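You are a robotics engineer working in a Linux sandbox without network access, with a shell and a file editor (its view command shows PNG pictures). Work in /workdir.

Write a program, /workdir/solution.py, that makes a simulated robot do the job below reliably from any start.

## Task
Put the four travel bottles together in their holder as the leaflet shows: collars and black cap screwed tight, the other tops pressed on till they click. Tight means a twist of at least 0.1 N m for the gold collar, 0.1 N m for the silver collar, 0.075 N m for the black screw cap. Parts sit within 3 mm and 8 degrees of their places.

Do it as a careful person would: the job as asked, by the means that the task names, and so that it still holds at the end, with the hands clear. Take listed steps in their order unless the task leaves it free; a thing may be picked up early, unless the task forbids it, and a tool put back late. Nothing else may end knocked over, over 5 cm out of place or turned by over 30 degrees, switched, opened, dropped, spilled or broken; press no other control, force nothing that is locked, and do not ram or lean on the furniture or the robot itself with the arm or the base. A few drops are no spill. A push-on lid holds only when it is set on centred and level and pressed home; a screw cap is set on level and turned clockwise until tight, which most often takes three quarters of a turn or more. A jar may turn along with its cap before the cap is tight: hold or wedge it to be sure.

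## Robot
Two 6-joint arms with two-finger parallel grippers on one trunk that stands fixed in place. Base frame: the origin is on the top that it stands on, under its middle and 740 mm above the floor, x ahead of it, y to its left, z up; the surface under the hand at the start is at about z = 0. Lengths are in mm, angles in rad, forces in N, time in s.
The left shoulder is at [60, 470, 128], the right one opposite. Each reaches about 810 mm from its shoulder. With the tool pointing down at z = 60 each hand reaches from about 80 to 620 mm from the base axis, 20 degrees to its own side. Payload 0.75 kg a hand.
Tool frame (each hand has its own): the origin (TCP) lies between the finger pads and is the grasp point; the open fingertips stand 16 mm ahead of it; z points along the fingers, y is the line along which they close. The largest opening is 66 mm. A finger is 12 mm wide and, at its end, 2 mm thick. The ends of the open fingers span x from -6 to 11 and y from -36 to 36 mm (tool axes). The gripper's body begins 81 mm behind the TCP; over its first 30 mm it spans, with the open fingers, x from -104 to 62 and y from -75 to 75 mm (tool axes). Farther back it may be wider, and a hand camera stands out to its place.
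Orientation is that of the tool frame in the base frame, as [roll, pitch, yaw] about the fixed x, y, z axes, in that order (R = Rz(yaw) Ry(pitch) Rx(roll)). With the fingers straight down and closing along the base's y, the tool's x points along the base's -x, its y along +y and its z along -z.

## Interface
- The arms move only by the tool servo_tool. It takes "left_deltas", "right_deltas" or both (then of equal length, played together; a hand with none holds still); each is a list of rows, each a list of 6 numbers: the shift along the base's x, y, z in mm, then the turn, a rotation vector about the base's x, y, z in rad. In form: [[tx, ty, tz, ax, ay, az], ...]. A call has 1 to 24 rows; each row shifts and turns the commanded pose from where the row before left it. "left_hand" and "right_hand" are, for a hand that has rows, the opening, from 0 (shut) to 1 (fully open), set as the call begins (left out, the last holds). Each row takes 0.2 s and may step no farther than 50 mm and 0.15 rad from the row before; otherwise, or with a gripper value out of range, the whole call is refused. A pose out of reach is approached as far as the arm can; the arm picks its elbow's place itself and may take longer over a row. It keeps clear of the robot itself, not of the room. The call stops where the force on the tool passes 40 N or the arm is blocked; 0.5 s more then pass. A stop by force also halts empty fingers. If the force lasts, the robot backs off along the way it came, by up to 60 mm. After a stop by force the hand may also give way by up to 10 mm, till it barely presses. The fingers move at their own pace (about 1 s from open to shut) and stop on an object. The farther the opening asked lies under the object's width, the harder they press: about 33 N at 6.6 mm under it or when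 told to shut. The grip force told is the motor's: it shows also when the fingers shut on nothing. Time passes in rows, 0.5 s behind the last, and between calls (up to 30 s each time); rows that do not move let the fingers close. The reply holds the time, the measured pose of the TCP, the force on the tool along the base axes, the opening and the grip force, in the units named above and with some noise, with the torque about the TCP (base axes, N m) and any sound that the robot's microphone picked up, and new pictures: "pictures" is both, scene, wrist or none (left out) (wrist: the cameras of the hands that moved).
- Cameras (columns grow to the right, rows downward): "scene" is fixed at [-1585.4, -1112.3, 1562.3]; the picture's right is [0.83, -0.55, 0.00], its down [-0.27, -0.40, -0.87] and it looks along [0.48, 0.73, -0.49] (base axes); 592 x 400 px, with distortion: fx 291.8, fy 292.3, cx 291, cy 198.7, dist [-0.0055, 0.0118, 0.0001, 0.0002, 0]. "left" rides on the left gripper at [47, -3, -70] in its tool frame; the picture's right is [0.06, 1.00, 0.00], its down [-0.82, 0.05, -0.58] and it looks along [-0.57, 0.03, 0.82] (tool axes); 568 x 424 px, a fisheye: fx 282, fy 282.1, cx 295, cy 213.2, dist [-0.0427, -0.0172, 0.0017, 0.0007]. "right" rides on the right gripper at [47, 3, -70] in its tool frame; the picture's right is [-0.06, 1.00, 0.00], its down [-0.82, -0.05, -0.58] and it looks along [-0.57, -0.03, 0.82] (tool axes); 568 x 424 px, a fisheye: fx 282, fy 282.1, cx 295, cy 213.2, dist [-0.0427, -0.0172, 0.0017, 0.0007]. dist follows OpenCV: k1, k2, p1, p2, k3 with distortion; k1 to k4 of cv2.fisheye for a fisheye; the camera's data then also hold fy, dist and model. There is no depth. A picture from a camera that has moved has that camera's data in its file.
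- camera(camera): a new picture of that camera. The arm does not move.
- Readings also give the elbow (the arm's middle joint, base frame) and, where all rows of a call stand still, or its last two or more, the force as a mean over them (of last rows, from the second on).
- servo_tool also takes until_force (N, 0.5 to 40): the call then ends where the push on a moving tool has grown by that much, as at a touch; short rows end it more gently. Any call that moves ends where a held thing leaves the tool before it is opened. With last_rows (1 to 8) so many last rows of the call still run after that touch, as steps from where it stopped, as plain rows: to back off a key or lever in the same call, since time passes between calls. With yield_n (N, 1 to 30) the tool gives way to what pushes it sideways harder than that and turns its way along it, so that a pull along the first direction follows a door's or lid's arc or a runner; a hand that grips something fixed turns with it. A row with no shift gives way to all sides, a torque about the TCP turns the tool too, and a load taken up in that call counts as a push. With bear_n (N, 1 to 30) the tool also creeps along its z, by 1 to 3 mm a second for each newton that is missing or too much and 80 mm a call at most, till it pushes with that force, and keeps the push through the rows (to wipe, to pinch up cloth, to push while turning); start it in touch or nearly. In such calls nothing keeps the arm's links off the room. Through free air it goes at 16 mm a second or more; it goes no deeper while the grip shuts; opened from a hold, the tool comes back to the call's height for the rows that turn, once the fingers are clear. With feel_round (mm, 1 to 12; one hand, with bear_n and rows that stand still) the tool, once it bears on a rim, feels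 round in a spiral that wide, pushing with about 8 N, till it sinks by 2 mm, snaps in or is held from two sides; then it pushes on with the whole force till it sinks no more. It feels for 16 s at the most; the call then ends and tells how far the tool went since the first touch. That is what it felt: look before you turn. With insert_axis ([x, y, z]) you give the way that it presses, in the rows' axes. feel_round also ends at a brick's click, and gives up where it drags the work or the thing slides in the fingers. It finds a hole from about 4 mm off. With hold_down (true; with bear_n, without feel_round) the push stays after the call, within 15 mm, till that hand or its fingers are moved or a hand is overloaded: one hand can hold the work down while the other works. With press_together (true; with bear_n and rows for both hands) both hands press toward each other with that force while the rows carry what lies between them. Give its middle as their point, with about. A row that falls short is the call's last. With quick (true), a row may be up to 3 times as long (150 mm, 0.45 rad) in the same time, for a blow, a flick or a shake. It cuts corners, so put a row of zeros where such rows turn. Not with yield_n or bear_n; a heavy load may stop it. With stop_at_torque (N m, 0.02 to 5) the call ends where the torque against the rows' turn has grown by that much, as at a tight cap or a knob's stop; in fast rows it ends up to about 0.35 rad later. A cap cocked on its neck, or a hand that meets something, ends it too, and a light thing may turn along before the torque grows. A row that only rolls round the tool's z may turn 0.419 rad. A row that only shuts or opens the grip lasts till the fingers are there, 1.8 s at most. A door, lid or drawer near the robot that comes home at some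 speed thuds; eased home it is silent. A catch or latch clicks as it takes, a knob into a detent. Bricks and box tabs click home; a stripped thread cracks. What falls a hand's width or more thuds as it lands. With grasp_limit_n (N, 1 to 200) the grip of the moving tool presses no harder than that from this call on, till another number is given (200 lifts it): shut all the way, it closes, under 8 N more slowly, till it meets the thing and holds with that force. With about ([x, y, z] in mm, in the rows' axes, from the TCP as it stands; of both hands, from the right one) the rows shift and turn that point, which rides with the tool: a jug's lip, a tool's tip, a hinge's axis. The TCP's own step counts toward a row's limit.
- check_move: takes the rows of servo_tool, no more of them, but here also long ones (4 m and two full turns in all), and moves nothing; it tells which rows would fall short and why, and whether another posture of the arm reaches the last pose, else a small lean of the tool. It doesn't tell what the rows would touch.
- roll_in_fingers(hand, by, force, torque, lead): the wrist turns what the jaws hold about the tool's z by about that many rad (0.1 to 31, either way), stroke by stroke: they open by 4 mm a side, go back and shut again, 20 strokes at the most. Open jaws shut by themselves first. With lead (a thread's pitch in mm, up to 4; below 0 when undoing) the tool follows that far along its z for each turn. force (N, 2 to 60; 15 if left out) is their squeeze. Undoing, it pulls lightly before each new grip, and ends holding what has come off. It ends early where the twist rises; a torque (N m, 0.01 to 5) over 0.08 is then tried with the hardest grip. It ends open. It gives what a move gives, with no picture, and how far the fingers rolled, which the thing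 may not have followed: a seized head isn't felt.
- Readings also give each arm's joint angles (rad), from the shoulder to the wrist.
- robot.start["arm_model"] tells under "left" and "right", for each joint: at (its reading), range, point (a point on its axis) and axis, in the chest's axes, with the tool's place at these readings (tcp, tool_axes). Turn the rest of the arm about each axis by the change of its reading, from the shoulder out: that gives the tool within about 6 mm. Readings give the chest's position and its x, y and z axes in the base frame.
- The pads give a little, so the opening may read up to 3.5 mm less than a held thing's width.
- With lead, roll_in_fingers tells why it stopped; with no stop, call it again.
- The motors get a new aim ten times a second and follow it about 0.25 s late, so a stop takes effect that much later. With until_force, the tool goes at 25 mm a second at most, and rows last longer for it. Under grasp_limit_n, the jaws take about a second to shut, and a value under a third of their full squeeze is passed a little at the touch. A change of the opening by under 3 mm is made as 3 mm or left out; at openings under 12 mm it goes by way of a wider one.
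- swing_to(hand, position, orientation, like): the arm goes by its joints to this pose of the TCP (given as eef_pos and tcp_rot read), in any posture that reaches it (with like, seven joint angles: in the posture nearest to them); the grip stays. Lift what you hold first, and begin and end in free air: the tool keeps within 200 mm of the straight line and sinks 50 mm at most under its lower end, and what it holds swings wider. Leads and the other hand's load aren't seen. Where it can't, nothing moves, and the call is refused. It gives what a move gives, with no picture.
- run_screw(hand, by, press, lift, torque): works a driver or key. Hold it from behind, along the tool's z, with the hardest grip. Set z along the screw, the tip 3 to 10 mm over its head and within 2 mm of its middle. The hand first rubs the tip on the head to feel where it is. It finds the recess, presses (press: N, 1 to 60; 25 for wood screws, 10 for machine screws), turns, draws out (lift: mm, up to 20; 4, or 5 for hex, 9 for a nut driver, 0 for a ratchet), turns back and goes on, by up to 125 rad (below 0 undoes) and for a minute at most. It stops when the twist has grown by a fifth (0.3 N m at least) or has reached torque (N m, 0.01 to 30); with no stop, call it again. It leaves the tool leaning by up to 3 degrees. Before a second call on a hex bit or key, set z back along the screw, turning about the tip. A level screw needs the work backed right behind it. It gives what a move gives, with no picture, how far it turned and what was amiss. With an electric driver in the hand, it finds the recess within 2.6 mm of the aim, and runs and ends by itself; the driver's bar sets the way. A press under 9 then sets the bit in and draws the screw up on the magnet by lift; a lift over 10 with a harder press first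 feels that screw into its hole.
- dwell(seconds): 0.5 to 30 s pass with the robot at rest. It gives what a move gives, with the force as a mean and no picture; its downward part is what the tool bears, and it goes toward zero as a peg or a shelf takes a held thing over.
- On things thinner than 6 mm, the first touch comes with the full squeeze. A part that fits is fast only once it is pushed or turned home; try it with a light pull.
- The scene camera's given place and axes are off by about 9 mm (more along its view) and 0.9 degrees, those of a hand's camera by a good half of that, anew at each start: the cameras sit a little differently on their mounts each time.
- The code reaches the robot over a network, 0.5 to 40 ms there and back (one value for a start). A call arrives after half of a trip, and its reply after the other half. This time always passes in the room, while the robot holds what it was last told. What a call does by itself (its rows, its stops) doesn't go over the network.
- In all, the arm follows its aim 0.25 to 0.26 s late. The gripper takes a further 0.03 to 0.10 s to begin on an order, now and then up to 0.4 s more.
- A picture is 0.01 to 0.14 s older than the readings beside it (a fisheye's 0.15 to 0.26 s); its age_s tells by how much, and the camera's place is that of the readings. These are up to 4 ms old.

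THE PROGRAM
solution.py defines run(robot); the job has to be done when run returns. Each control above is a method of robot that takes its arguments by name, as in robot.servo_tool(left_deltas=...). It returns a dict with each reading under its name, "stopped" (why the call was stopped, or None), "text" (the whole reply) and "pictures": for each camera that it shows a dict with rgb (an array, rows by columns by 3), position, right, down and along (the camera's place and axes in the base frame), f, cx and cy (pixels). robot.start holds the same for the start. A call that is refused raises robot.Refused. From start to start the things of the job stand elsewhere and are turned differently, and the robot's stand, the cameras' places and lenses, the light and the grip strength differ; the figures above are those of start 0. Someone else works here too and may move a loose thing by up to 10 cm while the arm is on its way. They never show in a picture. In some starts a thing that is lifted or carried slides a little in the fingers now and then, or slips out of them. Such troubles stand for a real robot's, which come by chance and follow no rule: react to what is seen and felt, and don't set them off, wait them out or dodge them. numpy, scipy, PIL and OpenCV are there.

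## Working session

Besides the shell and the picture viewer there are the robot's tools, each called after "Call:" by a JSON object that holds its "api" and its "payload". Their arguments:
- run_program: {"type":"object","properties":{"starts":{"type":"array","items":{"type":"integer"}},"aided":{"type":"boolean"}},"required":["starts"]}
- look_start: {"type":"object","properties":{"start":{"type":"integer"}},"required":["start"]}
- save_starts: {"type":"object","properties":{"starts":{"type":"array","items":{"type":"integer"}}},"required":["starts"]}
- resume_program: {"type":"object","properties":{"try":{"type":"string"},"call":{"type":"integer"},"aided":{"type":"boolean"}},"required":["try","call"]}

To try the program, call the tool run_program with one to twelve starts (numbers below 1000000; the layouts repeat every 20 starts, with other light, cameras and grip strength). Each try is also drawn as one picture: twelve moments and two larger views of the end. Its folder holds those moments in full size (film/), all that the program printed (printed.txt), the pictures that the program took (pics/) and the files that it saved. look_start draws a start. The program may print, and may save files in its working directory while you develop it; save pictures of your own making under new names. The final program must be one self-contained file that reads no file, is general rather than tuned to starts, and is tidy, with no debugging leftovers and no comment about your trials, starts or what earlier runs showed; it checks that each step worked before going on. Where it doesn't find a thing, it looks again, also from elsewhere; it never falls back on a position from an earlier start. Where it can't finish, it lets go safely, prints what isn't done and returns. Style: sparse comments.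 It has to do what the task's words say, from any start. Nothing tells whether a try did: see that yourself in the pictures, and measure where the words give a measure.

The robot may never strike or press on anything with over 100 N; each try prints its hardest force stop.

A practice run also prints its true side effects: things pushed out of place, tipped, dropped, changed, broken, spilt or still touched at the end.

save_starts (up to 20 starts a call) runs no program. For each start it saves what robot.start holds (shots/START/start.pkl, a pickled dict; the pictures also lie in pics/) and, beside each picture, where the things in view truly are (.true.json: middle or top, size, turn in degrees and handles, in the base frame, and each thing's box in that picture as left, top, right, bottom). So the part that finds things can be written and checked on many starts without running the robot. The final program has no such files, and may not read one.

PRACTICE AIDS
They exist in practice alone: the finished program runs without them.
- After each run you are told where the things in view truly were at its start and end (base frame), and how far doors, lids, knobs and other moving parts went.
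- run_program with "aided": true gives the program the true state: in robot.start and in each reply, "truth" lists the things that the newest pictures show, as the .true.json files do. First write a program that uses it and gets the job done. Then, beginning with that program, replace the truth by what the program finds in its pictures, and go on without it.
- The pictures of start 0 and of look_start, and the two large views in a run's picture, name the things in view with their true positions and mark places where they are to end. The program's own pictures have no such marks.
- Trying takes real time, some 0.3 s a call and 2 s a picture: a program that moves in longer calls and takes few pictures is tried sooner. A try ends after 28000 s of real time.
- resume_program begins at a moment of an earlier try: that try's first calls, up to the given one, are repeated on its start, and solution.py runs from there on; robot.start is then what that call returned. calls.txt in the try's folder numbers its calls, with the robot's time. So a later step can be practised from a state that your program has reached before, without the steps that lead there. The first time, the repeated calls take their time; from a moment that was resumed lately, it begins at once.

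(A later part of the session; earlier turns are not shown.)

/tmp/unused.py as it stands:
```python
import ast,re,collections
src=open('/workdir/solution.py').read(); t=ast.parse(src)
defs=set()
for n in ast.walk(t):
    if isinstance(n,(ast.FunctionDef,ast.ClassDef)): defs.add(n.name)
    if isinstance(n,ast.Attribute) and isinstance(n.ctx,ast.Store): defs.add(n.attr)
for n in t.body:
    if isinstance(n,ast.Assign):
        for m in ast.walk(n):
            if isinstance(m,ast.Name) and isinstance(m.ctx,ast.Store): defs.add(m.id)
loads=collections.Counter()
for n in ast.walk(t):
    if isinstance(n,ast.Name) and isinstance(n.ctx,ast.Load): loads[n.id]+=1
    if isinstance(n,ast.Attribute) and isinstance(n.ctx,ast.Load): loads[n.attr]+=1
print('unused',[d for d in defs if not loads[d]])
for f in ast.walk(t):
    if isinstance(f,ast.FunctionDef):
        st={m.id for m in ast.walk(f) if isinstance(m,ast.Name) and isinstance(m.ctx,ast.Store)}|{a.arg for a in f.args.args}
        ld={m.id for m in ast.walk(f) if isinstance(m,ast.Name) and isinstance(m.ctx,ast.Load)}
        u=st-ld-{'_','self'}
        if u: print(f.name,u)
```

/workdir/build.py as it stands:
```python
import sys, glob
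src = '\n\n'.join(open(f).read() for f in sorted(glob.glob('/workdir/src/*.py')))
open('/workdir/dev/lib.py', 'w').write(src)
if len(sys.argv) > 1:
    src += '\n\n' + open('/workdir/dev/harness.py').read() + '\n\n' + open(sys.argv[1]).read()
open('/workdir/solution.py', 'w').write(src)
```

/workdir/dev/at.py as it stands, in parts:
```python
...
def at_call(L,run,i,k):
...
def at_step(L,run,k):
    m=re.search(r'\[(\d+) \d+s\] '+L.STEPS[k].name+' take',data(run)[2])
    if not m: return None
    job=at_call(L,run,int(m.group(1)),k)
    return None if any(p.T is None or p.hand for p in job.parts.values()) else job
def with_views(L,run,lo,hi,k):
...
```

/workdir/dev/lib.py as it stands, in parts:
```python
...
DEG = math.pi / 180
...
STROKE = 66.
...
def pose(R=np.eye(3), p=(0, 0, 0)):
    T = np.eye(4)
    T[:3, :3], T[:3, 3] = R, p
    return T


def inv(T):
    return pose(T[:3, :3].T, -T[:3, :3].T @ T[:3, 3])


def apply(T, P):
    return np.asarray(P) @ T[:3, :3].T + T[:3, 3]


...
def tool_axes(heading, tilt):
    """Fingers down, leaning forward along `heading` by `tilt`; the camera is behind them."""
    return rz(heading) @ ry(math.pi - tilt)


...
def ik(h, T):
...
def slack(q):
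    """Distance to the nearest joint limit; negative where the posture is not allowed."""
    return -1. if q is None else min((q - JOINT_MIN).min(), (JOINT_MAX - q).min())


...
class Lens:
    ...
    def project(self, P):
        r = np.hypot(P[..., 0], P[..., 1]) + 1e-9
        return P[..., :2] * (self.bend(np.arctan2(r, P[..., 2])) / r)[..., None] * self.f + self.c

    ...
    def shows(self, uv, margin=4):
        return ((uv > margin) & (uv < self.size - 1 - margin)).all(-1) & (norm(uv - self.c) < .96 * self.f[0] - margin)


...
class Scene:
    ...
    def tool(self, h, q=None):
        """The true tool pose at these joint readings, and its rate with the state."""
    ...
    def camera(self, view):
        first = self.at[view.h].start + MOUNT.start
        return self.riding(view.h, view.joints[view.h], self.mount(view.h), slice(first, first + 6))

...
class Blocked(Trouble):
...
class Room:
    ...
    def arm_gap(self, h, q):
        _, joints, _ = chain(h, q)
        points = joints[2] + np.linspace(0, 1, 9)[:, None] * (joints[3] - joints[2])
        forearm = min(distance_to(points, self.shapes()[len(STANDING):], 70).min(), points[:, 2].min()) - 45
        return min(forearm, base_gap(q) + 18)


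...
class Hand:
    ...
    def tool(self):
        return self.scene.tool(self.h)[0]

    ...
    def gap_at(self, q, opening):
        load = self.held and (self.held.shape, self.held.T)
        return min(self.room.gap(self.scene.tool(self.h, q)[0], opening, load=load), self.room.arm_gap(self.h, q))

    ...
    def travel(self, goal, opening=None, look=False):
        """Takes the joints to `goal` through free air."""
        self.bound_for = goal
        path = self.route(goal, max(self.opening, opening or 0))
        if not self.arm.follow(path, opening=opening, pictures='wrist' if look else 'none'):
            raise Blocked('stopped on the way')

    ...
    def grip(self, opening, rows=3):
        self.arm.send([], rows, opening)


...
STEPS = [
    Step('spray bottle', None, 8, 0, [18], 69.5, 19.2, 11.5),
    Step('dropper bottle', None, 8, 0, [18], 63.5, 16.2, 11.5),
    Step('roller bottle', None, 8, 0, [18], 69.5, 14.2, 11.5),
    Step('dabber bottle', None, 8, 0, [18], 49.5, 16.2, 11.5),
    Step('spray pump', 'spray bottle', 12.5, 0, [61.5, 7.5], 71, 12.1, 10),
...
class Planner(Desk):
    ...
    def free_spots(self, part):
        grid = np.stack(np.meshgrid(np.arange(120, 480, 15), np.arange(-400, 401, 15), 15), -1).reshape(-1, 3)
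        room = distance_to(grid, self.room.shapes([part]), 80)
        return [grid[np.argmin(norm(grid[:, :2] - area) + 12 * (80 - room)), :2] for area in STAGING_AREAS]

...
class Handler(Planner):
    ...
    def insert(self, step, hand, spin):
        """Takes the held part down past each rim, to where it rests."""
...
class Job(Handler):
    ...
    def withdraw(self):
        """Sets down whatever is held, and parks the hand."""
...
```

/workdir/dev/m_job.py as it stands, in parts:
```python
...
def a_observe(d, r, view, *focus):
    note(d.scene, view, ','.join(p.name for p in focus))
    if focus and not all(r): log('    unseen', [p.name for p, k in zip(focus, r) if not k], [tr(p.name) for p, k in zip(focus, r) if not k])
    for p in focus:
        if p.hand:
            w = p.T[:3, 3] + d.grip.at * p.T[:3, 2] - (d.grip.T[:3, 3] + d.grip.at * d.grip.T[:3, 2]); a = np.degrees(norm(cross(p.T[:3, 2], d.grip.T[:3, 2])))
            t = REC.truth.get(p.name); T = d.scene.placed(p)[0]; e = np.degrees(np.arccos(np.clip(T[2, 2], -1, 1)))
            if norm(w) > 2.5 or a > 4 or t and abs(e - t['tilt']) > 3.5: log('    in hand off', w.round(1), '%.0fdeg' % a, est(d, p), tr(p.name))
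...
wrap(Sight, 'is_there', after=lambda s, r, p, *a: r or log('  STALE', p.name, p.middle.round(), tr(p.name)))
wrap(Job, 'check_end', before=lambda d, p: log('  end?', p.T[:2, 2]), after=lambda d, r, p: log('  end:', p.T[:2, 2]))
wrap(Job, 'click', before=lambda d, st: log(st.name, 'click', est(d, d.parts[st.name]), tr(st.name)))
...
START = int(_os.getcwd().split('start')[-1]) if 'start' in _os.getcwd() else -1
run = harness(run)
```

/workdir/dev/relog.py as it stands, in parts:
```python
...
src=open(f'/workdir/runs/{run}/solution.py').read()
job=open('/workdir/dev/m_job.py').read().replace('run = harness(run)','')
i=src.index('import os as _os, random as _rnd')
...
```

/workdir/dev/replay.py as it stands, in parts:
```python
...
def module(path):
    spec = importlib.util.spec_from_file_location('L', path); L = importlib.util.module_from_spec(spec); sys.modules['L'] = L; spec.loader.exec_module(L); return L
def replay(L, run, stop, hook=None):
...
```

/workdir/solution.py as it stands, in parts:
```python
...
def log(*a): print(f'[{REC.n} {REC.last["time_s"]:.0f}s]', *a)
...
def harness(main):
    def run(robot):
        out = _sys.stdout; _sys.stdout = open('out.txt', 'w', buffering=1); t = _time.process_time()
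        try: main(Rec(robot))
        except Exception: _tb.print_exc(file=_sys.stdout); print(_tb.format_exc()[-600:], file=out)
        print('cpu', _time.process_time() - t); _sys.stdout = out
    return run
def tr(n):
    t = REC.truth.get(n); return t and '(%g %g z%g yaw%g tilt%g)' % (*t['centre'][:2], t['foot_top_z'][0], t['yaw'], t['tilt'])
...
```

```bash
cd /workdir && python - <<'E'
s=open('dev/m_job.py').read()
s=s.replace("""    if focus and not all(r): log('    unseen', [p.name for p, k in zip(focus, r) if not k], [tr(p.name) for p, k in zip(focus, r) if not k])""","""    if focus and not r[-1]: log('    unseen', focus[-1].name, tr(focus[-1].name))""")
s=s.replace("log('  end?', p.T[:2, 2])","log('  end?', p.T[:3, 2])").replace("log('  end:', p.T[:2, 2])","log('  end:', p.T[:3, 2])")
open('dev/m_job.py','w').write(s)
s=s.replace("run = harness(run)",'''import random as _rnd
_r = _rnd.Random(START)
STEPS[:] = [s for s in STEPS if s.name in ('spray bottle', 'dropper bottle', 'spray pump', 'pipette', 'gold collar', 'silver collar', 'spray head')]
DROPS = ['gold collar', 'silver collar', 'spray head'] * (START != 260)
DONE = []
_peck = Job.peck
def peck(d, step, hand, goal, gate, ahead, across):
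    if step.shallow and not DONE and START == 260: DONE.append(1); log('INJECT miss'); ahead = 4
    return _peck(d, step, hand, goal, gate, ahead, across)
Job.peck = peck
_deliver = Job.deliver
def deliver(d, step):
    p = d.parts[step.name]; s = d.hands[p.hand]
    if p.name in DROPS and step is d.due:
        DROPS.remove(p.name)
        for tilt, spot, heading in itertools.product((125, 100, 80, 60), d.free_spots(p)[1:], (0, 30, -30, 60, -60)):
            q = ik(s.h, pose(tool_axes(heading * DEG, tilt * DEG), [*spot, 190 if tilt > 100 else 140]))
            if slack(q) > .1 and s.gap_at(q, s.opening) > 10 and d.room.arm_gap(s.h, q) > 10: s.travel(q); break
        log('INJECT drop', p.name, tilt, s.tool[:3, 3].round())
        s.grip(min(STROKE, s.opening + 20), 4); s.grip(0, 6)
        raise Blocked('stopped on the way')
    return _deliver(d, step)
Job.deliver = deliver
_co2 = Job.carry_out
def co2(d, st):
    try: return _co2(d, st)
    except Trouble: log('INJECT go on'); d.withdraw()
Job.carry_out = co2
run = harness(run)''')
open('dev/m_tumble.py','w').write(s)
E
python build.py dev/m_tumble.py; awk 'length>120' src/*.py; python /tmp/unused.py; rm -rf /tmp/src_039; cp -r src /tmp/src_039
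cat > /tmp/h4.py <<'E'
import sys; sys.path.insert(0,'/workdir/dev')
from at import *
import numpy as np, itertools
L=module('/workdir/dev/lib.py')
d=at_step(L,'037_start228',8); p=d.parts['gold collar']
for h in L.HANDS:
    s=d.hands[h]
    for tilt, spot, heading in itertools.product((125, 100, 80, 60), d.free_spots(p)[1:], (0, 30, -30, 60, -60)):
        q = L.ik(s.h, L.pose(L.tool_axes(heading * L.DEG, tilt * L.DEG), [*spot, 190 if tilt > 100 else 140]))
        if L.slack(q) > .1 and s.gap_at(q, s.opening) > 10 and d.room.arm_gap(s.h, q) > 10: print(h,tilt,spot,heading,q); break
E
python /tmp/h4.py; cd /tmp/w/start260 && python - <<'E' 2>&1 | tail -5
import sys; sys.path.insert(0,'/workdir/dev')
from replay import *
replay(module('/workdir/solution.py'),'038_start260',45)
E
tail -3 out.txt
```

```text
unused ['__getattr__']
a_peck {'d'}
a_leave {'r', 'hand'}
a_again {'r'}
a_stock {'r'}
__init__ {'REC'}
left 100 [255 275] 30 [ 1.49  0.41  2.32 -1.23  1.9   2.75]
right 80 [ 150 -265] 0 [ 2.05  0.03  2.54 -1.07  1.67  2.63]
[26 76s] spray bottle take left 15 [423 -9 z-0 tilt0] (425 -16 z0 yaw166 tilt0)
[42 112s]   left  [-0.2 -0.8 -0. ] (290 9 z8 yaw180 tilt0) None
[42 112s] dropper bottle take right 0 [233 19 z-0 tilt0] (235 13 z0 yaw124 tilt0)
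```

Call:
{"api": "run_program", "payload": {"starts": [260,270,271,272,273,274,275,277], "aided": true}}

```text
start 260: the program ran to its end; ended at 908 s after 494 calls; force stops 0; side effects: none; picture: runs/039_start260/film.png
truly, at the start (base frame, mm): spray bottle middle [425.0, -16.0, 37.0], turned 166.0 degrees; dropper bottle middle [235.0, 13.0, 34.0], turned 124.0 degrees; roller bottle middle [357.0, -87.0, 37.0], turned -92.0 degrees; dabber bottle middle [369.0, 64.0, 27.0], turned -19.0 degrees; spray pump middle [350.0, -303.0, 51.0], turned -90.0 degrees; pipette middle [350.0, -348.0, 49.0], turned -90.0 degrees; gold collar middle [553.0, -352.0, 7.0], turned 139.0 degrees; spray head middle [127.0, -56.0, 7.0], turned -122.0 degrees; blue cap middle [403.0, -427.0, 17.0], turned 68.0 degrees; silver collar middle [383.0, 147.0, 7.0], turned -143.0 degrees; red bulb middle [427.0, -186.0, 9.0], turned -10.0 degrees; roller ball middle [455.0, -284.0, 7.0], turned -92.0 degrees; black screw cap middle [347.0, -191.0, 11.0], turned -135.0 degrees; glass stopper middle [350.0, -438.0, 64.0], turned -90.0 degrees; bottle leaflet middle [599.0, -80.0, 133.0], turned -90.0 degrees
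truly, at the end (base frame, mm): spray bottle middle [290.0, 10.0, 45.0], turned 180.0 degrees; dropper bottle middle [290.0, -55.0, 42.0], turned -90.0 degrees; roller bottle middle [357.0, -87.0, 37.0], turned -92.0 degrees; dabber bottle middle [369.0, 64.0, 27.0], turned -19.0 degrees; spray pump middle [290.0, 11.0, 63.0], turned -94.0 degrees; pipette middle [290.0, -55.0, 55.0], turned -11.0 degrees; gold collar middle [290.0, 10.0, 80.0], turned -125.0 degrees; spray head middle [290.0, 11.0, 106.0], turned 45.0 degrees; blue cap middle [403.0, -427.0, 17.0], turned 68.0 degrees; silver collar middle [290.0, -55.0, 74.0], turned -5.0 degrees; red bulb middle [427.0, -186.0, 9.0], turned -10.0 degrees; black screw cap middle [347.0, -191.0, 11.0], turned -135.0 degrees; glass stopper middle [350.0, -438.0, 64.0], turned -90.0 degrees

start 270: the program ran to its end; ended at 1438 s after 616 calls; force stops 0; side effects: none; picture: runs/039_start270/film.png
truly, at the start (base frame, mm): spray bottle middle [248.0, 466.0, 37.0], turned 15.0 degrees; dropper bottle middle [328.0, 304.0, 34.0], turned -85.0 degrees; roller bottle middle [333.0, 59.0, 37.0], turned 55.0 degrees; dabber bottle middle [78.0, 49.0, 27.0], turned 57.0 degrees; spray pump middle [300.0, -152.0, 51.0], turned -90.0 degrees; pipette middle [300.0, -197.0, 49.0], turned -90.0 degrees; gold collar middle [123.0, 158.0, 7.0], turned 119.0 degrees; spray head middle [397.0, -124.0, 7.0], turned -132.0 degrees; blue cap middle [384.0, -260.0, 17.0], turned -86.0 degrees; silver collar middle [401.0, 343.0, 7.0], turned -147.0 degrees; red bulb middle [272.0, 274.0, 9.0], turned -144.0 degrees; roller ball middle [315.0, -88.0, 7.0], turned 162.0 degrees; black screw cap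 middle [138.0, -175.0, 11.0], turned 121.0 degrees; glass stopper middle [300.0, -287.0, 64.0], turned -90.0 degrees; bottle leaflet middle [549.0, 70.0, 133.0], turned -90.0 degrees
truly, at the end (base frame, mm): spray bottle middle [240.0, 160.0, 45.0], turned -1.0 degrees; dropper bottle middle [240.0, 95.0, 42.0], turned -91.0 degrees; roller bottle middle [333.0, 59.0, 37.0], turned 55.0 degrees; dabber bottle middle [78.0, 49.0, 27.0], turned 57.0 degrees; spray pump middle [240.0, 160.0, 63.0], turned -17.0 degrees; gold collar middle [240.0, 160.0, 80.0], turned 37.0 degrees; spray head middle [240.0, 160.0, 106.0], turned 85.0 degrees; blue cap middle [384.0, -260.0, 17.0], turned -86.0 degrees; silver collar middle [240.0, 95.0, 74.0], turned 19.0 degrees; red bulb middle [272.0, 274.0, 9.0], turned -144.0 degrees; black screw cap middle [169.0, -154.0, 11.0], turned -148.0 degrees; glass stopper middle [300.0, -287.0, 64.0], turned -90.0 degrees; perfume box middle [620.0, -496.0, 55.0], turned -88.0 degrees; perfume box middle [620.0, -418.0, 63.0], turned -92.0 degrees; perfume box middle [620.0, -340.0, 63.0], turned -89.0 degrees

start 271: the program ran to its end; ended at 2782 s after 838 calls; force stops 0; side effects: none; picture: runs/039_start271/film.png
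truly, at the start (base frame, mm): spray bottle middle [231.0, 231.0, 37.0], turned 109.0 degrees; dropper bottle middle [83.0, 89.0, 34.0], turned 32.0 degrees; roller bottle middle [472.0, 44.0, 37.0], turned 58.0 degrees; dabber bottle middle [325.0, 447.0, 27.0], turned 22.0 degrees; spray pump middle [350.0, -203.0, 51.0], turned -90.0 degrees; pipette middle [350.0, -248.0, 49.0], turned -90.0 degrees; gold collar middle [186.0, -67.0, 7.0], turned 95.0 degrees; spray head middle [299.0, -326.0, 7.0], turned -137.0 degrees; blue cap middle [421.0, -102.0, 17.0], turned -173.0 degrees; silver collar middle [342.0, -38.0, 7.0], turned 165.0 degrees; red bulb middle [342.0, 45.0, 9.0], turned 143.0 degrees; roller ball middle [458.0, -197.0, 7.0], turned -122.0 degrees; black screw cap middle [172.0, -261.0, 11.0], turned -123.0 degrees; glass stopper middle [350.0, -338.0, 64.0], turned -90.0 degrees; bottle leaflet middle [602.0, 22.0, 133.0], turned -91.0 degrees
truly, at the end (base frame, mm): spray bottle middle [290.0, 109.0, 45.0], turned 90.0 degrees; dropper bottle middle [290.0, 44.0, 42.0], turned -90.0 degrees; roller bottle middle [471.0, 44.0, 37.0], turned 57.0 degrees; dabber bottle middle [325.0, 447.0, 27.0], turned 22.0 degrees; spray pump middle [290.0, 109.0, 63.0], turned 119.0 degrees; pipette middle [289.0, 45.0, 55.0], turned -47.0 degrees; gold collar middle [290.0, 109.0, 80.0], turned -41.0 degrees; spray head middle [21.0, -352.0, 7.0], turned -57.0 degrees; blue cap middle [421.0, -102.0, 17.0], turned -173.0 degrees; red bulb middle [342.0, 45.0, 9.0], turned 143.0 degrees; black screw cap middle [172.0, -261.0, 11.0], turned -123.0 degrees

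start 272: the program ran to its end; ended at 827 s after 415 calls; force stops 0; side effects: none; picture: runs/039_start272/film.png
truly, at the start (base frame, mm): spray bottle middle [211.0, 337.0, 37.0], turned 132.0 degrees; dropper bottle middle [372.0, 242.0, 34.0], turned 95.0 degrees; roller bottle middle [324.0, 101.0, 37.0], turned -160.0 degrees; dabber bottle middle [342.0, -55.0, 27.0], turned 150.0 degrees; spray pump middle [300.0, -303.0, 51.0], turned -90.0 degrees; pipette middle [300.0, -348.0, 49.0], turned -90.0 degrees; gold collar middle [374.0, -253.0, 7.0], turned 103.0 degrees; spray head middle [389.0, -4.0, 7.0], turned 115.0 degrees; blue cap middle [226.0, -489.0, 17.0], turned -172.0 degrees; silver collar middle [337.0, 36.0, 7.0], turned 142.0 degrees; red bulb middle [156.0, -59.0, 9.0], turned 63.0 degrees; roller ball middle [287.0, -112.0, 7.0], turned 44.0 degrees; black screw cap middle [248.0, -270.0, 11.0], turned -142.0 degrees; glass stopper middle [300.0, -438.0, 64.0], turned -90.0 degrees; bottle leaflet middle [549.0, -80.0, 133.0], turned -90.0 degrees
truly, at the end (base frame, mm): spray bottle middle [240.0, 9.0, 45.0], turned 90.0 degrees; dropper bottle middle [240.0, -55.0, 42.0], turned 90.0 degrees; roller bottle middle [324.0, 101.0, 37.0], turned -160.0 degrees; dabber bottle middle [379.0, -103.0, 27.0], turned 146.0 degrees; spray pump middle [239.0, 9.0, 63.0], turned -62.0 degrees; pipette middle [240.0, -55.0, 55.0], turned 20.0 degrees; gold collar middle [240.0, 9.0, 80.0], turned 53.0 degrees; spray head middle [239.0, 9.0, 106.0], turned 78.0 degrees; blue cap middle [226.0, -489.0, 17.0], turned -172.0 degrees; silver collar middle [240.0, -55.0, 74.0], turned -122.0 degrees; red bulb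 middle [156.0, -59.0, 9.0], turned 63.0 degrees; roller ball middle [287.0, -112.0, 7.0], turned 44.0 degrees; black screw cap middle [248.0, -270.0, 11.0], turned -142.0 degrees; glass stopper middle [300.0, -438.0, 64.0], turned -90.0 degrees; perfume box middle [620.0, -490.0, 63.0], turned -89.0 degrees; perfume box middle [620.0, -568.0, 63.0], turned -92.0 degrees

start 273: the program ran to its end; ended at 1959 s after 625 calls; force stops 0; side effects: none; picture: runs/039_start273/film.png
truly, at the start (base frame, mm): spray bottle middle [376.0, 277.0, 37.0], turned 96.0 degrees; dropper bottle middle [434.0, 254.0, 34.0], turned 47.0 degrees; roller bottle middle [99.0, 130.0, 37.0], turned 81.0 degrees; dabber bottle middle [319.0, 218.0, 27.0], turned -146.0 degrees; spray pump middle [350.0, -203.0, 51.0], turned -90.0 degrees; pipette middle [350.0, -248.0, 49.0], turned -90.0 degrees; gold collar middle [476.0, -310.0, 7.0], turned -95.0 degrees; spray head middle [226.0, -337.0, 7.0], turned 128.0 degrees; blue cap middle [104.0, 7.0, 17.0], turned 113.0 degrees; silver collar middle [352.0, 31.0, 7.0], turned 141.0 degrees; red bulb middle [159.0, 31.0, 9.0], turned 84.0 degrees; roller ball middle [399.0, -94.0, 7.0], turned -92.0 degrees; black screw cap middle [361.0, -40.0, 11.0], turned 120.0 degrees; glass stopper middle [350.0, -338.0, 64.0], turned -90.0 degrees; bottle leaflet middle [563.0, 3.0, 133.0], turned -92.0 degrees
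truly, at the end (base frame, mm): spray bottle middle [290.0, 110.0, 45.0], turned 90.0 degrees; dropper bottle middle [290.0, 45.0, 42.0], turned 0.0 degrees; roller bottle middle [99.0, 130.0, 37.0], turned 81.0 degrees; dabber bottle middle [319.0, 218.0, 27.0], turned -146.0 degrees; spray pump middle [290.0, 110.0, 63.0], turned 120.0 degrees; pipette middle [290.0, 44.0, 55.0], turned -72.0 degrees; gold collar middle [290.0, 110.0, 80.0], turned 10.0 degrees; spray head middle [349.0, -275.0, 13.0], turned -92.0 degrees; blue cap middle [173.0, -74.0, 17.0], turned 90.0 degrees; silver collar middle [290.0, 45.0, 74.0], turned 6.0 degrees; red bulb middle [187.0, 15.0, 9.0], turned -94.0 degrees; roller ball middle [399.0, -94.0, 7.0], turned -92.0 degrees; black screw cap middle [361.0, -40.0, 11.0], turned 120.0 degrees

start 274: the program ran to its end; ended at 1372 s after 424 calls; force stops 1, the hardest at 45 N; side effects: wb silver on the floor; picture: runs/039_start274/film.png
truly, at the start (base frame, mm): spray bottle middle [267.0, 322.0, 37.0], turned -32.0 degrees; dropper bottle middle [208.0, 148.0, 34.0], turned 59.0 degrees; roller bottle middle [396.0, -71.0, 37.0], turned 175.0 degrees; dabber bottle middle [352.0, 63.0, 27.0], turned -130.0 degrees; spray pump middle [350.0, -253.0, 51.0], turned -90.0 degrees; pipette middle [350.0, -298.0, 49.0], turned -90.0 degrees; gold collar middle [255.0, -439.0, 7.0], turned 122.0 degrees; spray head middle [354.0, -69.0, 7.0], turned 146.0 degrees; blue cap middle [297.0, -291.0, 17.0], turned -118.0 degrees; silver collar middle [312.0, 201.0, 7.0], turned -179.0 degrees; red bulb middle [358.0, 305.0, 9.0], turned -157.0 degrees; roller ball middle [163.0, -169.0, 7.0], turned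 -148.0 degrees; black screw cap middle [201.0, -94.0, 11.0], turned 76.0 degrees; glass stopper middle [350.0, -388.0, 64.0], turned -90.0 degrees; bottle leaflet middle [599.0, -30.0, 133.0], turned -90.0 degrees
truly, at the end (base frame, mm): spray bottle middle [290.0, 60.0, 45.0], turned -90.0 degrees; dropper bottle middle [290.0, -5.0, 42.0], turned 90.0 degrees; roller bottle middle [396.0, -71.0, 37.0], turned 175.0 degrees; dabber bottle middle [352.0, 63.0, 27.0], turned -130.0 degrees; spray pump middle [290.0, 60.0, 63.0], turned -64.0 degrees; pipette middle [291.0, -4.0, 55.0], turned -75.0 degrees; gold collar middle [290.0, 60.0, 80.0], turned -33.0 degrees; spray head middle [290.0, 60.0, 107.0], turned 48.0 degrees; blue cap middle [297.0, -291.0, 17.0], turned -118.0 degrees; red bulb middle [359.0, 304.0, 9.0], turned -74.0 degrees; roller ball middle [163.0, -169.0, 7.0], turned -148.0 degrees; black screw cap middle [201.0, -94.0, 11.0], turned 76.0 degrees; glass stopper middle [350.0, -388.0, 64.0], turned -90.0 degrees

start 275: the program ran to its end; ended at 3485 s after 852 calls; force stops 0; side effects: none; picture: runs/039_start275/film.png
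truly, at the start (base frame, mm): spray bottle middle [208.0, 336.0, 37.0], turned 169.0 degrees; dropper bottle middle [143.0, 102.0, 34.0], turned 129.0 degrees; roller bottle middle [297.0, 348.0, 37.0], turned 114.0 degrees; dabber bottle middle [190.0, 25.0, 27.0], turned 79.0 degrees; spray pump middle [350.0, -253.0, 51.0], turned -90.0 degrees; pipette middle [350.0, -298.0, 49.0], turned -90.0 degrees; gold collar middle [120.0, -282.0, 7.0], turned 158.0 degrees; spray head middle [363.0, -149.0, 7.0], turned -117.0 degrees; blue cap middle [313.0, -504.0, 17.0], turned -49.0 degrees; silver collar middle [339.0, -56.0, 7.0], turned -131.0 degrees; red bulb middle [418.0, 125.0, 9.0], turned -34.0 degrees; roller ball middle [439.0, -92.0, 7.0], turned -123.0 degrees; black screw cap middle [524.0, -367.0, 11.0], turned 43.0 degrees; glass stopper middle [350.0, -388.0, 64.0], turned -90.0 degrees; bottle leaflet middle [589.0, -81.0, 133.0], turned -91.0 degrees; perfume box middle [670.0, -440.0, 63.0], turned -89.0 degrees
truly, at the end (base frame, mm): spray bottle middle [290.0, 60.0, 45.0], turned -180.0 degrees; dropper bottle middle [290.0, -5.0, 42.0], turned -91.0 degrees; roller bottle middle [297.0, 348.0, 37.0], turned 114.0 degrees; dabber bottle middle [190.0, 25.0, 27.0], turned 79.0 degrees; spray pump middle [290.0, 60.0, 63.0], turned -76.0 degrees; gold collar middle [290.0, 60.0, 80.0], turned 14.0 degrees; blue cap middle [123.0, -113.0, 17.0], turned 91.0 degrees; silver collar middle [-33.0, -126.0, 7.0], turned 21.0 degrees; red bulb middle [418.0, 125.0, 9.0], turned -34.0 degrees; black screw cap middle [524.0, -367.0, 11.0], turned 43.0 degrees; glass stopper middle [350.0, -388.0, 64.0], turned -90.0 degrees

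start 277: the program ran to its end; ended at 917 s after 436 calls; force stops 0; side effects: none; picture: runs/039_start277/film.png
truly, at the start (base frame, mm): spray bottle middle [379.0, 246.0, 37.0], turned -92.0 degrees; dropper bottle middle [195.0, 217.0, 34.0], turned 75.0 degrees; roller bottle middle [326.0, 194.0, 37.0], turned -64.0 degrees; dabber bottle middle [218.0, 301.0, 27.0], turned -123.0 degrees; spray pump middle [300.0, -152.0, 51.0], turned -90.0 degrees; pipette middle [300.0, -197.0, 49.0], turned -90.0 degrees; gold collar middle [332.0, -67.0, 7.0], turned 40.0 degrees; spray head middle [425.0, -97.0, 7.0], turned 172.0 degrees; blue cap middle [83.0, -66.0, 17.0], turned -142.0 degrees; silver collar middle [157.0, 347.0, 7.0], turned -176.0 degrees; red bulb middle [352.0, 13.0, 9.0], turned -141.0 degrees; roller ball middle [205.0, -81.0, 7.0], turned -2.0 degrees; black screw cap middle [192.0, 18.0, 11.0], turned 92.0 degrees; glass stopper middle [300.0, -287.0, 64.0], turned -90.0 degrees; perfume box middle [620.0, -418.0, 63.0], turned -92.0 degrees; perfume box middle [620.0, -496.0, 55.0], turned -88.0 degrees
truly, at the end (base frame, mm): spray bottle middle [241.0, 160.0, 45.0], turned -90.0 degrees; dropper bottle middle [240.0, 95.0, 42.0], turned 90.0 degrees; roller bottle middle [126.0, 99.0, 37.0], turned -89.0 degrees; dabber bottle middle [218.0, 301.0, 27.0], turned -123.0 degrees; spray pump middle [240.0, 160.0, 63.0], turned -154.0 degrees; pipette middle [240.0, 95.0, 55.0], turned -42.0 degrees; gold collar middle [241.0, 160.0, 80.0], turned -70.0 degrees; spray head middle [240.0, 159.0, 107.0], turned 90.0 degrees; blue cap middle [83.0, -66.0, 17.0], turned -142.0 degrees; silver collar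 middle [240.0, 95.0, 74.0], turned 97.0 degrees; red bulb middle [352.0, 13.0, 9.0], turned -141.0 degrees; roller ball middle [205.0, -81.0, 7.0], turned -2.0 degrees; black screw cap middle [192.0, 18.0, 11.0], turned 92.0 degrees; glass stopper middle [300.0, -287.0, 64.0], turned -90.0 degrees; perfume box middle [620.0, -496.0, 55.0], turned -88.0 degrees; perfume box middle [620.0, -418.0, 63.0], turned -92.0 degrees
```

```bash
cd /workdir; for s in 260 270 272 274 277; do echo "== $s"; sed -n '/INJECT/,$p' runs/039_start$s/out.txt | grep "^\[" | grep -v "stroke False\|left  \|take.*z[67][0-9] tilt\|end?\|stopped on the way\|unseen.* z[67][0-9] " | sed 's/ F\[.*N//; s/ yaw[-0-9]*//g; s/ [0-9]*s\]/]/' | cut -c1-130 | head -42; done
```

```text
== 260
[336] INJECT miss
[343]   press False
[345]    along? 0.61 45 (290 10 z8 tilt1)
[345]    along? 0.89 42 (290 10 z8 tilt1)
[345]    along? 0.91 39 (290 10 z8 tilt1)
[347]     unseen spray head (163 -4 z19 tilt59)
[347]     in hand off [-0.  -0.  -0.2] 0deg [161 4 z21 tilt0] (163 -4 z19 tilt59)
[353]   set down [167 0 z0 tilt0] (168 -6 z-2 tilt90)
[354]   end: [ 0. -0.  1.]
[354] spray head take left 0 [167 0 z0 tilt0] (168 -6 z-2 tilt90)
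[360]     in hand off [ 0.4 -0.1  0. ] 1deg [288 15 z125 tilt1] (290 8 z122 tilt90)
[361]     in hand off [ 0.3 -0.1 -0.1] 1deg [289 16 z109 tilt1] (291 8 z105 tilt90)
[369]   press False
[371]    along? 0.54 51 (290 10 z8 tilt0)
[371]    along? 0.78 44 (290 10 z8 tilt0)
[371]    along? 0.96 39 (290 10 z8 tilt0)
[373]     in hand off [-2.5 -0.1 -3.2] 7deg [163 1 z24 tilt6] (165 -3 z22 tilt85)
[379]   set down [165 4 z0 tilt0] (166 -2 z-2 tilt90)
[380]   end: [ 0. -0.  1.]
[380] spray head take left 0 [165 5 z0 tilt0] (166 -2 z-2 tilt90)
[386]     in hand off [-0.9  0.1 -1.8] 0deg [288 16 z125 tilt0] (289 9 z122 tilt90)
[387]     in hand off [-0.8  0.  -2. ] 1deg [288 15 z108 tilt0] (289 8 z105 tilt90)
[394]   press False
[396]    along? 0.64 45 (290 10 z8 tilt0)
[396]    along? 0.87 41 (290 10 z8 tilt0)
[396]    along? 0.94 40 (290 10 z8 tilt0)
[398]     in hand off [-2.7  0.  -2.5] 2deg [162 2 z21 tilt2] (163 -2 z19 tilt79)
[404]   set down [164 8 z0 tilt0] (165 2 z-2 tilt90)
[405]   end: [ 0. -0.  1.]
[405] spray head take left 0 [164 8 z0 tilt0] (165 2 z-2 tilt90)
[411]     in hand off [ 0.3 -0.1 -1.5] 1deg [289 15 z125 tilt0] (291 8 z122 tilt90)
[412]     in hand off [ 0.2 -0.1 -1.5] 1deg [288 16 z109 tilt0] (290 8 z105 tilt89)
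[420]   press False
[422]    along? 0.63 47 (290 10 z8 tilt0)
[422]    along? 0.68 43 (290 10 z8 tilt0)
[422]    along? 0.93 39 (290 10 z8 tilt0)
[424]     in hand off [-3.8  0.  -9.5] 1deg [163 0 z29 tilt1] (164 -5 z26 tilt116)
[430]   set down [163 10 z0 tilt0] (164 5 z-2 tilt90)
[431]   end: [ 0. -0.  1.]
[431] spray head take left 0 [163 11 z0 tilt0] (164 5 z-2 tilt90)
[437]     in hand off [ 0.4 -0.  -0.1] 1deg [289 15 z125 tilt1] (291 8 z122 tilt90)
[438]     in hand off [ 0.3 -0.  -0.2] 1deg [289 15 z110 tilt0] (290 8 z106 tilt90)
== 270
[93] INJECT drop gold collar 80 [ 177. -263.  141.]
[122]   STALE black screw cap [ 134. -174.   11.] (169 -154 z-2 tilt90)
[124]   found gold collar 0.76 [65 -117 z-0 tilt0] (69 -118 z0 tilt0)
[124] restock [] [65 -117 z-0 tilt0] 0.76 (69 -118 z0 tilt0)
[124] gold collar take right -30 [65 -117 z-0 tilt0] (69 -118 z0 tilt0)
[216]   stroke True 54 10.2rad med 0.14 max 0.39 [0.1  0.14 0.39 0.28 0.28]
[219]   left FAST [-0.3 -0.4 -0. ] (240 160 z73 tilt0) (240 160 z8 tilt0)
[219] silver collar take left 0 [397 346 z0 tilt0] (401 343 z0 tilt0)
[226] INJECT drop silver collar 80 [ 174. -263.  139.]
[253] restock [] [128 -191 z12 tilt90] 0.83 (133 -189 z0 tilt180)
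[253] silver collar take right -52 [128 -191 z12 tilt90] (133 -189 z0 tilt180)
[256]     unseen silver collar (133 -189 z0 tilt180)
[257]     unseen silver collar (133 -189 z0 tilt180)
[257] TROUBLE Lost('not where it was')
[260]   found silver collar 0.83 [128 -189 z14 tilt118] (133 -189 z0 tilt180)
[260] silver collar take right 90 [128 -189 z14 tilt118] (133 -189 z0 tilt180)
[269]     in hand off [-3.8 -0.2  3. ] 4deg [120 -70 z130 tilt94] (124 -71 z116 tilt142)
[275]   set down [125 -70 z12 tilt90] (124 -71 z-1 tilt138)
[275] silver collar take right -60 [125 -70 z12 tilt90] (124 -71 z-1 tilt138)
[277]     unseen silver collar (124 -71 z-1 tilt138)
[278]     unseen silver collar (124 -71 z-1 tilt138)
[278] TROUBLE Lost('not where it was')
[280]   found silver collar 0.73 [128 -69 z12 tilt90] (124 -71 z-1 tilt138)
[280] silver collar take left -60 [128 -69 z12 tilt90] (124 -71 z-1 tilt138)
[282]     unseen silver collar (124 -71 z-1 tilt138)
[283]     unseen silver collar (124 -71 z-1 tilt138)
[283] TROUBLE Lost('not where it was')
[310]   found silver collar 0.74 [130 -68 z4 tilt97] (124 -71 z-1 tilt138)
[310] silver collar take left -90 [130 -68 z4 tilt97] (124 -71 z-1 tilt138)
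[313]     unseen silver collar (124 -71 z-1 tilt138)
[313] TROUBLE Lost('not where it was')
[316]   found silver collar 0.76 [127 -68 z12 tilt90] (124 -71 z-1 tilt138)
[316] silver collar take right 60 [127 -68 z12 tilt90] (124 -71 z-1 tilt138)
[323]     in hand off [0.1 0.  0.7] 0deg [236 98 z210 tilt1] (243 97 z200 tilt90)
[324]     in hand off [ 0.2 -0.   0.7] 0deg [237 96 z99 tilt1] (244 95 z89 tilt90)
[331]    peck 25 (0, 0) z 27.2 (242 95 z87 tilt89) (240 94 z8 tilt1)
[332]     in hand off [-1.8 -0.3  0.5] 6deg [237 95 z98 tilt6] (243 93 z89 tilt88)
[336]    peck 25 (0, 0) z 28.6 (243 96 z87 tilt84) (240 95 z8 tilt0)
[337]     in hand off [-1.9 -0.4  0.6] 6deg [238 96 z96 tilt0] (244 95 z87 tilt83)
[339]    peck 25 (1, 0) z 29.7 (245 95 z87 tilt85) (240 95 z8 tilt0)
[340]     in hand off [-1.9 -0.4  0.6] 6deg [236 96 z96 tilt0] (243 95 z87 tilt84)
[342]    peck 25 (-1, 0) z 28.0 (243 96 z87 tilt85) (240 95 z8 tilt0)
== 272
[108] INJECT drop gold collar 100 [ 366. -181.  132.]
[137] restock [] [285 -190 z18 tilt140] 0.87 (286 -191 z-7 tilt141)
[137] gold collar take right ('flange', 125) [285 -190 z18 tilt140] (286 -191 z-7 tilt141)
[145]     in hand off [ 0.1 -0.   0.1] 1deg [360 -159 z38 tilt106] (362 -163 z11 tilt111)
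[151]   set down [360 -158 z16 tilt105] (362 -160 z-10 tilt105)
[151] gold collar take right -60 [360 -158 z16 tilt105] (362 -160 z-10 tilt105)
[159]     in hand off [ 3.1 -0.2  4.1] 3deg [239 10 z123 tilt3] (241 8 z124 tilt1)
[160]     in hand off [ 3.  -0.2  4.3] 4deg [238 11 z110 tilt1] (240 9 z111 tilt2)
[164]     in hand off [ 2.9 -0.2  4.5] 4deg [238 11 z89 tilt1] (240 9 z89 tilt2)
[236]   stroke True 53 10.3rad med 0.13 max 0.21 [0.09 0.11 0.18 0.37 0.47]
[239]   left FAST [ 0.1 -0.3 -0.5] (240 10 z73 tilt0) (240 10 z8 tilt0)
[239] silver collar take right 0 [335 38 z-0 tilt0] (337 36 z0 tilt0)
[247] INJECT drop silver collar 80 [ 362. -178.  131.]
[273] restock [] [306 -173 z-0 tilt0] 0.86 (308 -175 z0 tilt0)
[273] silver collar take right 0 [306 -173 z-0 tilt0] (308 -175 z0 tilt0)
[360]   stroke True 56 10.1rad med 0.12 max 0.27 [0.25 0.27 0.16 0.28 0.28]
[363]   left FAST [ 0.1  0.2 -0.3] (240 -55 z67 tilt0) (240 -55 z8 tilt0)
[363] spray head take right 0 [388 -2 z-0 tilt0] (389 -4 z0 tilt0)
[370] INJECT drop spray head 80 [ 161. -342.  135.]
[398]   STALE dabber bottle [340. -53.  27.] (379 -103 z0 tilt0)
[398] restock [] [102 -267 z-0 tilt0] 0.94 (104 -268 z0 tilt0)
[399]   end: [-0.  0.  1.]
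[399] spray head take right 0 [102 -267 z0 tilt0] (104 -268 z0 tilt0)
[411]   press True
[414]   left FAST [-0. -0. -0.] (239 9 z99 tilt1) (240 9 z8 tilt0)
[414] ALL DONE
== 274
[97] INJECT drop gold collar 100 [ 192. -247.  144.]
[126] restock [] [225 -255 z-0 tilt0] 0.92 (228 -257 z0 tilt0)
[126] gold collar take right 15 [225 -255 z-0 tilt0] (228 -257 z0 tilt0)
[206]   stroke True 51 9.8rad med 0.10 max 0.16 [0.09 0.08 0.09 0.43 0.33]
[209]   left FAST [-0.3 -0.2  0. ] (290 60 z73 tilt0) (290 60 z8 tilt0)
[209] silver collar take left 0 [307 204 z-0 tilt0] (312 201 z0 tilt0)
[216] INJECT drop silver collar 100 [253. 254. 151.]
[243] restock ['silver collar (-1737 -2255 z-740 tilt180)'] [374 -389 z12 tilt90] 0.73 (-1737 -2255 z-740 tilt180)
[243] silver collar take right -125 [374 -389 z12 tilt90] (-1737 -2255 z-740 tilt180)
[245] TROUBLE Trouble('not as it was')
[246] silver collar take right -110 [379 -406 z11 tilt90] (-1737 -2255 z-740 tilt180)
[247]     unseen silver collar (-1737 -2255 z-740 tilt180)
[248]     unseen silver collar (-1737 -2255 z-740 tilt180)
[248] TROUBLE Lost('not where it was')
[278]   found silver collar 0.63 [371 -315 z12 tilt90] (-1737 -2255 z-740 tilt180)
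[278] silver collar take right 52 [371 -315 z12 tilt90] (-1737 -2255 z-740 tilt180)
[279]     unseen silver collar (-1737 -2255 z-740 tilt180)
[280]     unseen silver collar (-1737 -2255 z-740 tilt180)
[280] TROUBLE Lost('not where it was')
[310]   NOT found silver collar 0.61 False (-1737 -2255 z-740 tilt180)
[310] TROUBLE Trouble('not found')
[312]   found silver collar 0.76 [316 -126 z12 tilt90] (-1737 -2255 z-740 tilt180)
[312] spray head take right 0 [350 -67 z-0 tilt0] (354 -69 z0 tilt0)
[324]   set down [164 5 z0 tilt0] (168 3 z0 tilt0)
[324] TROUBLE Lost('no way to grip it')
[355]   found silver collar 0.63 [376 -366 z12 tilt90] (-1737 -2255 z-740 tilt180)
[355] silver collar take right -52 [376 -366 z12 tilt90] (-1737 -2255 z-740 tilt180)
[357]     unseen silver collar (-1737 -2255 z-740 tilt180)
[358]     unseen silver collar (-1737 -2255 z-740 tilt180)
[358] TROUBLE Lost('not where it was')
[363]   found silver collar 0.72 [315 -24 z12 tilt90] (-1737 -2255 z-740 tilt180)
[363] TROUBLE Lost('no way to grip it')
[367]   found silver collar 0.71 [196 -103 z0 tilt0] (-1737 -2255 z-740 tilt180)
[367] silver collar take right 0 [196 -103 z0 tilt0] (-1737 -2255 z-740 tilt180)
[368]     unseen silver collar (-1737 -2255 z-740 tilt180)
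[369]     unseen silver collar (-1737 -2255 z-740 tilt180)
[369] TROUBLE Lost('not where it was')
[370] FAILED silver collar
[370] INJECT go on
[371] spray head take left 0 [164 4 z0 tilt0] (168 3 z0 tilt0)
[379] INJECT drop spray head 100 [254. 252. 151.]
[408]   found silver collar 0.70 [301 -265 z17 tilt103] (-1737 -2255 z-740 tilt180)
== 277
[92] INJECT drop gold collar 80 [ 191. -256.  138.]
[121] restock ['gold collar (210 -265 z116 tilt63)'] [189 -251 z14 tilt180] 0.93 (210 -265 z116 tilt63)
[121] gold collar take left ('flange', -132) [189 -251 z14 tilt180] (210 -265 z116 tilt63)
[135]   set down [315 304 z16 tilt105] (319 308 z-5 tilt105)
[135] gold collar take left -60 [315 304 z16 tilt105] (319 308 z-5 tilt105)
[147]    peck 11 (0, 0) z 10.2 (240 159 z80 tilt16) (240 160 z8 tilt0)
[148]     in hand off [-0.8  0.   0.1] 18deg [234 157 z87 tilt16] (241 160 z84 tilt15)
[219]   stroke True 52 10.3rad med 0.15 max 0.20 [0.12 0.12 0.16 0.53 0.43]
[222]   left FAST [-0.3 -0.2  0.4] (240 160 z73 tilt0) (240 160 z8 tilt0)
[222] silver collar take left -30 [153 346 z-0 tilt0] (157 347 z0 tilt0)
[229] INJECT drop silver collar 80 [ 188. -257.  141.]
[256] restock [] [208 -280 z-0 tilt0] 0.91 (219 -277 z0 tilt0)
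[256] silver collar take right 15 [208 -280 z-0 tilt0] (219 -277 z0 tilt0)
[347]   stroke True 59 10.5rad med 0.16 max 0.28 [0.17 0.23 0.28 0.34 0.38]
[350]   left FAST [-0.1 -0.1 -0.7] (240 95 z67 tilt0) (240 95 z8 tilt0)
[350] spray head take right 0 [416 -103 z-0 tilt0] (425 -97 z0 tilt0)
[358] INJECT drop spray head 100 [ 176. -276.  148.]
[387] restock [] [352 -455 z7 tilt90] 0.91 (365 -450 z-3 tilt90)
[388]   end: [-0.07 -1.   -0.  ]
[388] spray head take right 52 [353 -455 z7 tilt90] (365 -450 z-3 tilt90)
[401]   press False
[404]     unseen spray head (305 189 z-3 tilt90)
[405]     unseen spray head (305 189 z-3 tilt90)
[405] TROUBLE Lost('not where it was')
[408]   found spray head 0.77 [299 185 z7 tilt90] (305 189 z-3 tilt90)
[409]   end: [ 0.22 -0.97  0.  ]
[409] roller bottle take left 0 [321 189 z-0 tilt0] (326 194 z0 tilt0)
[421]   set down [120 96 z-0 tilt0] (126 99 z0 tilt0)
[421] spray head take left 60 [299 184 z7 tilt90] (305 189 z-3 tilt90)
[428]     unseen spray head (239 159 z124 tilt0)
[428]     in hand off [-2.8  0.   3.7] 0deg [234 156 z125 tilt0] (239 159 z124 tilt0)
[429]     unseen spray head (238 159 z109 tilt0)
[429]     in hand off [-2.8  0.   3.6] 0deg [233 155 z110 tilt0] (238 159 z109 tilt0)
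[431]   press True
[434]   left FAST [-0.1  0.1  0.9] (240 159 z99 tilt4) (241 160 z8 tilt0)
[434] ALL DONE
```

```bash
cd /workdir && for s in 271 273 275; do echo "== $s"; sed -n '/INJECT/,$p' runs/039_start$s/out.txt | grep "^\[" | grep "INJECT\|restock\|found\|FAIL\|DONE\|TROUBLE" | grep -v "stopped on the way\|not where" | sed 's/ F\[.*N//; s/ yaw[-0-9]*//g; s/ [0-9]*s\]/]/' | cut -c1-110 | awk '{k=$2$3$4; c[k]++; if (c[k]<=3 || $2=="INJECT" || $2=="restock") print}' ; done; grep -h -B3 -A1 "STOP" runs/039_start274/out.txt | cut -c1-200; tail -n1 runs/039_*/out.txt | grep cpu | tr '\n' ' '
```

```text
== 271
[98] INJECT drop gold collar 100 [254. 284. 141.]
[127] restock [] [154 229 z14 tilt180] 0.94 (156 229 z0 tilt178)
[236]   found silver collar 0.81 [353 -117 z-0 tilt0] (354 -117 z0 tilt0)
[242] INJECT drop silver collar 80 [ 207. -359.  137.]
[268] restock [] [191 -342 z-0 tilt0] 0.89 (190 -341 z0 tilt180)
[334] TROUBLE Trouble('will not go in')
[396] TROUBLE Trouble('will not go in')
[406]   found silver collar 0.81 [167 18 z12 tilt90] (169 18 z0 tilt180)
[470] TROUBLE Trouble('not in the fingers')
[495] restock [] [495 75 z12 tilt90] 0.74 (491 63 z-5 tilt90)
[504] TROUBLE Trouble('missed')
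[514] TROUBLE Trouble('missed')
[518] FAILED silver collar
[518] INJECT go on
[529] INJECT drop spray head 80 [ 239. -333.  139.]
[588]   NOT found spray head 0.46 False (21 -352 z0 tilt180)
[588] restock ['spray head (21 -352 z0 tilt180)'] None 0.46 (21 -352 z0 tilt180)
[619]   NOT found spray head 0.46 False (21 -352 z0 tilt180)
[619] TROUBLE Trouble('not found')
[649]   NOT found spray head 0.39 False (21 -352 z0 tilt180)
[649] TROUBLE Trouble('not found')
[678] TROUBLE Trouble('not found')
[771]   found spray head 0.66 [278 37 z31 tilt107] (21 -352 z0 tilt180)
[836] FAILED spray head
[836] INJECT go on
== 273
[91] INJECT drop gold collar 125 [157. -84. 191.]
[121]   found spray head 0.84 [219 -335 z0 tilt0] (226 -337 z0 tilt0)
[121] restock [] [230 -30 z-0 tilt0] 0.91 (239 -31 z0 tilt0)
[223] INJECT drop silver collar 100 [237. 289. 152.]
[273]   found blue cap 0.86 [94 8 z17 tilt90] (104 7 z0 tilt90)
[273] restock [] [178 261 z-0 tilt0] 0.88 (188 259 z0 tilt0)
[376] INJECT drop spray head 100 [ 222. -261.  145.]
[434]   found spray head 0.68 [105 19 z7 tilt90] (349 -275 z4 tilt90)
[434] restock ['spray head (349 -275 z4 tilt90)'] [105 19 z7 tilt90] 0.68 (349 -275 z4 tilt90)
[459]   found spray head 0.66 [103 26 z7 tilt90] (349 -275 z4 tilt90)
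[491] TROUBLE Lost('no way to grip it')
[518]   NOT found spray head 0.50 False (349 -275 z4 tilt90)
[518] TROUBLE Trouble('not found')
[549]   NOT found spray head 0.49 False (349 -275 z4 tilt90)
[549] TROUBLE Trouble('not found')
[589]   NOT found spray head 0.64 False (349 -275 z4 tilt90)
[589] TROUBLE Trouble('not found')
[623] FAILED spray head
[623] INJECT go on
== 275
[141] INJECT drop gold collar 100 [ 238. -261.  145.]
[168] restock [] [137 -227 z14 tilt180] 0.94 (142 -228 z0 tilt180)
[287] INJECT drop silver collar 100 [ 239. -261.  143.]
[316]   found silver collar 0.70 [316 64 z12 tilt90] (-33 -126 z0 tilt0)
[316] restock ['silver collar (-33 -126 z0 tilt0)'] [316 64 z12 tilt90] 0.70 (-33 -126 z0 tilt0)
[316] TROUBLE Lost('no way to grip it')
[326]   found silver collar 0.73 [365 -237 z12 tilt90] (-33 -126 z0 tilt0)
[342] TROUBLE Lost('no way to grip it')
[372]   NOT found silver collar 0.61 False (-33 -126 z0 tilt0)
[372] TROUBLE Trouble('not found')
[404]   NOT found silver collar 0.61 False (-33 -126 z0 tilt0)
[404] TROUBLE Trouble('not found')
[435]   found silver collar 0.66 [322 -489 z12 tilt90] (-33 -126 z0 tilt0)
[532] TROUBLE Lost('no way to grip it')
[533] FAILED silver collar
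[533] INJECT go on
[542] INJECT drop spray head 100 [253. 251. 146.]
[602]   NOT found spray head 0.51 False (482 469 z-2 tilt90)
[602] restock ['silver collar (-33 -126 z0 tilt0)', 'spray head (482 469 z-2 tilt90)'] None 0.51 (482 469 z-2 
[633]   NOT found spray head 0.45 False (482 469 z-2 tilt90)
[633] TROUBLE Trouble('not found')
[665]   NOT found spray head 0.48 False (482 469 z-2 tilt90)
[850] FAILED spray head
[850] INJECT go on
[278 683s]   found silver collar 0.63 [371 -315 z12 tilt90] (-1737 -2255 z-740 yaw-155 tilt180)
[278 683s] silver collar take right 52 [371 -315 z12 tilt90] (-1737 -2255 z-740 yaw-155 tilt180)
[279 718s]     unseen silver collar (-1737 -2255 z-740 yaw-155 tilt180)
   STOP 280 servo_tool stopped in row 6 (right hand): the force on the tool passed its limit at 45 N (the readings are from after the stop); the commanded pose is now the measured one
[280 720s]     unseen silver collar (-1737 -2255 z-740 yaw-155 tilt180)
cpu 80.303984223 cpu 189.349375175 cpu 944.515824288 cpu 54.264259629 cpu 586.926794932 cpu 411.90792612 cpu 1330.3858078150001 cpu 74.489990241 
```

```bash
cd /workdir && cat > /tmp/h1.py <<'E'
import sys; sys.path.insert(0,'/workdir/dev')
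from at import *
import numpy as np, cv2
L=module('/workdir/dev/lib.py'); tiles=[]
for run,ids in (('039_start270',[220,221,222,256,258,259,260,262]),('039_start271',[237,238,269,270,271,272,405,406,407])):
  for i in ids:
    job,V=with_views(L,run,i,i,2); p=job.parts['silver collar']
    if p.T is None: p=at_call(L,run,i+3,2).parts['silver collar']
    if p.T is None or p.hand: continue
    for v in V:
        uv=v.lens.project(L.apply(L.inv(job.scene.camera(v)[0]),p.middle))
        if v.lens.shows(uv,50):
            x,y=uv.astype(int); t=cv2.resize(v.rgb[y-50:y+50,x-50:x+50],(200,200),interpolation=cv2.INTER_CUBIC); cv2.putText(t,str(i),(3,15),0,.5,(255,0,0)); tiles.append(t)
tiles+= [tiles[0]*0]*(-len(tiles)%6)
cv2.imwrite('/tmp/t.png',np.vstack([np.hstack(tiles[k:k+6]) for k in range(0,len(tiles),6)])[...,::-1])
E
python /tmp/h1.py
```

```text
(no output)
```

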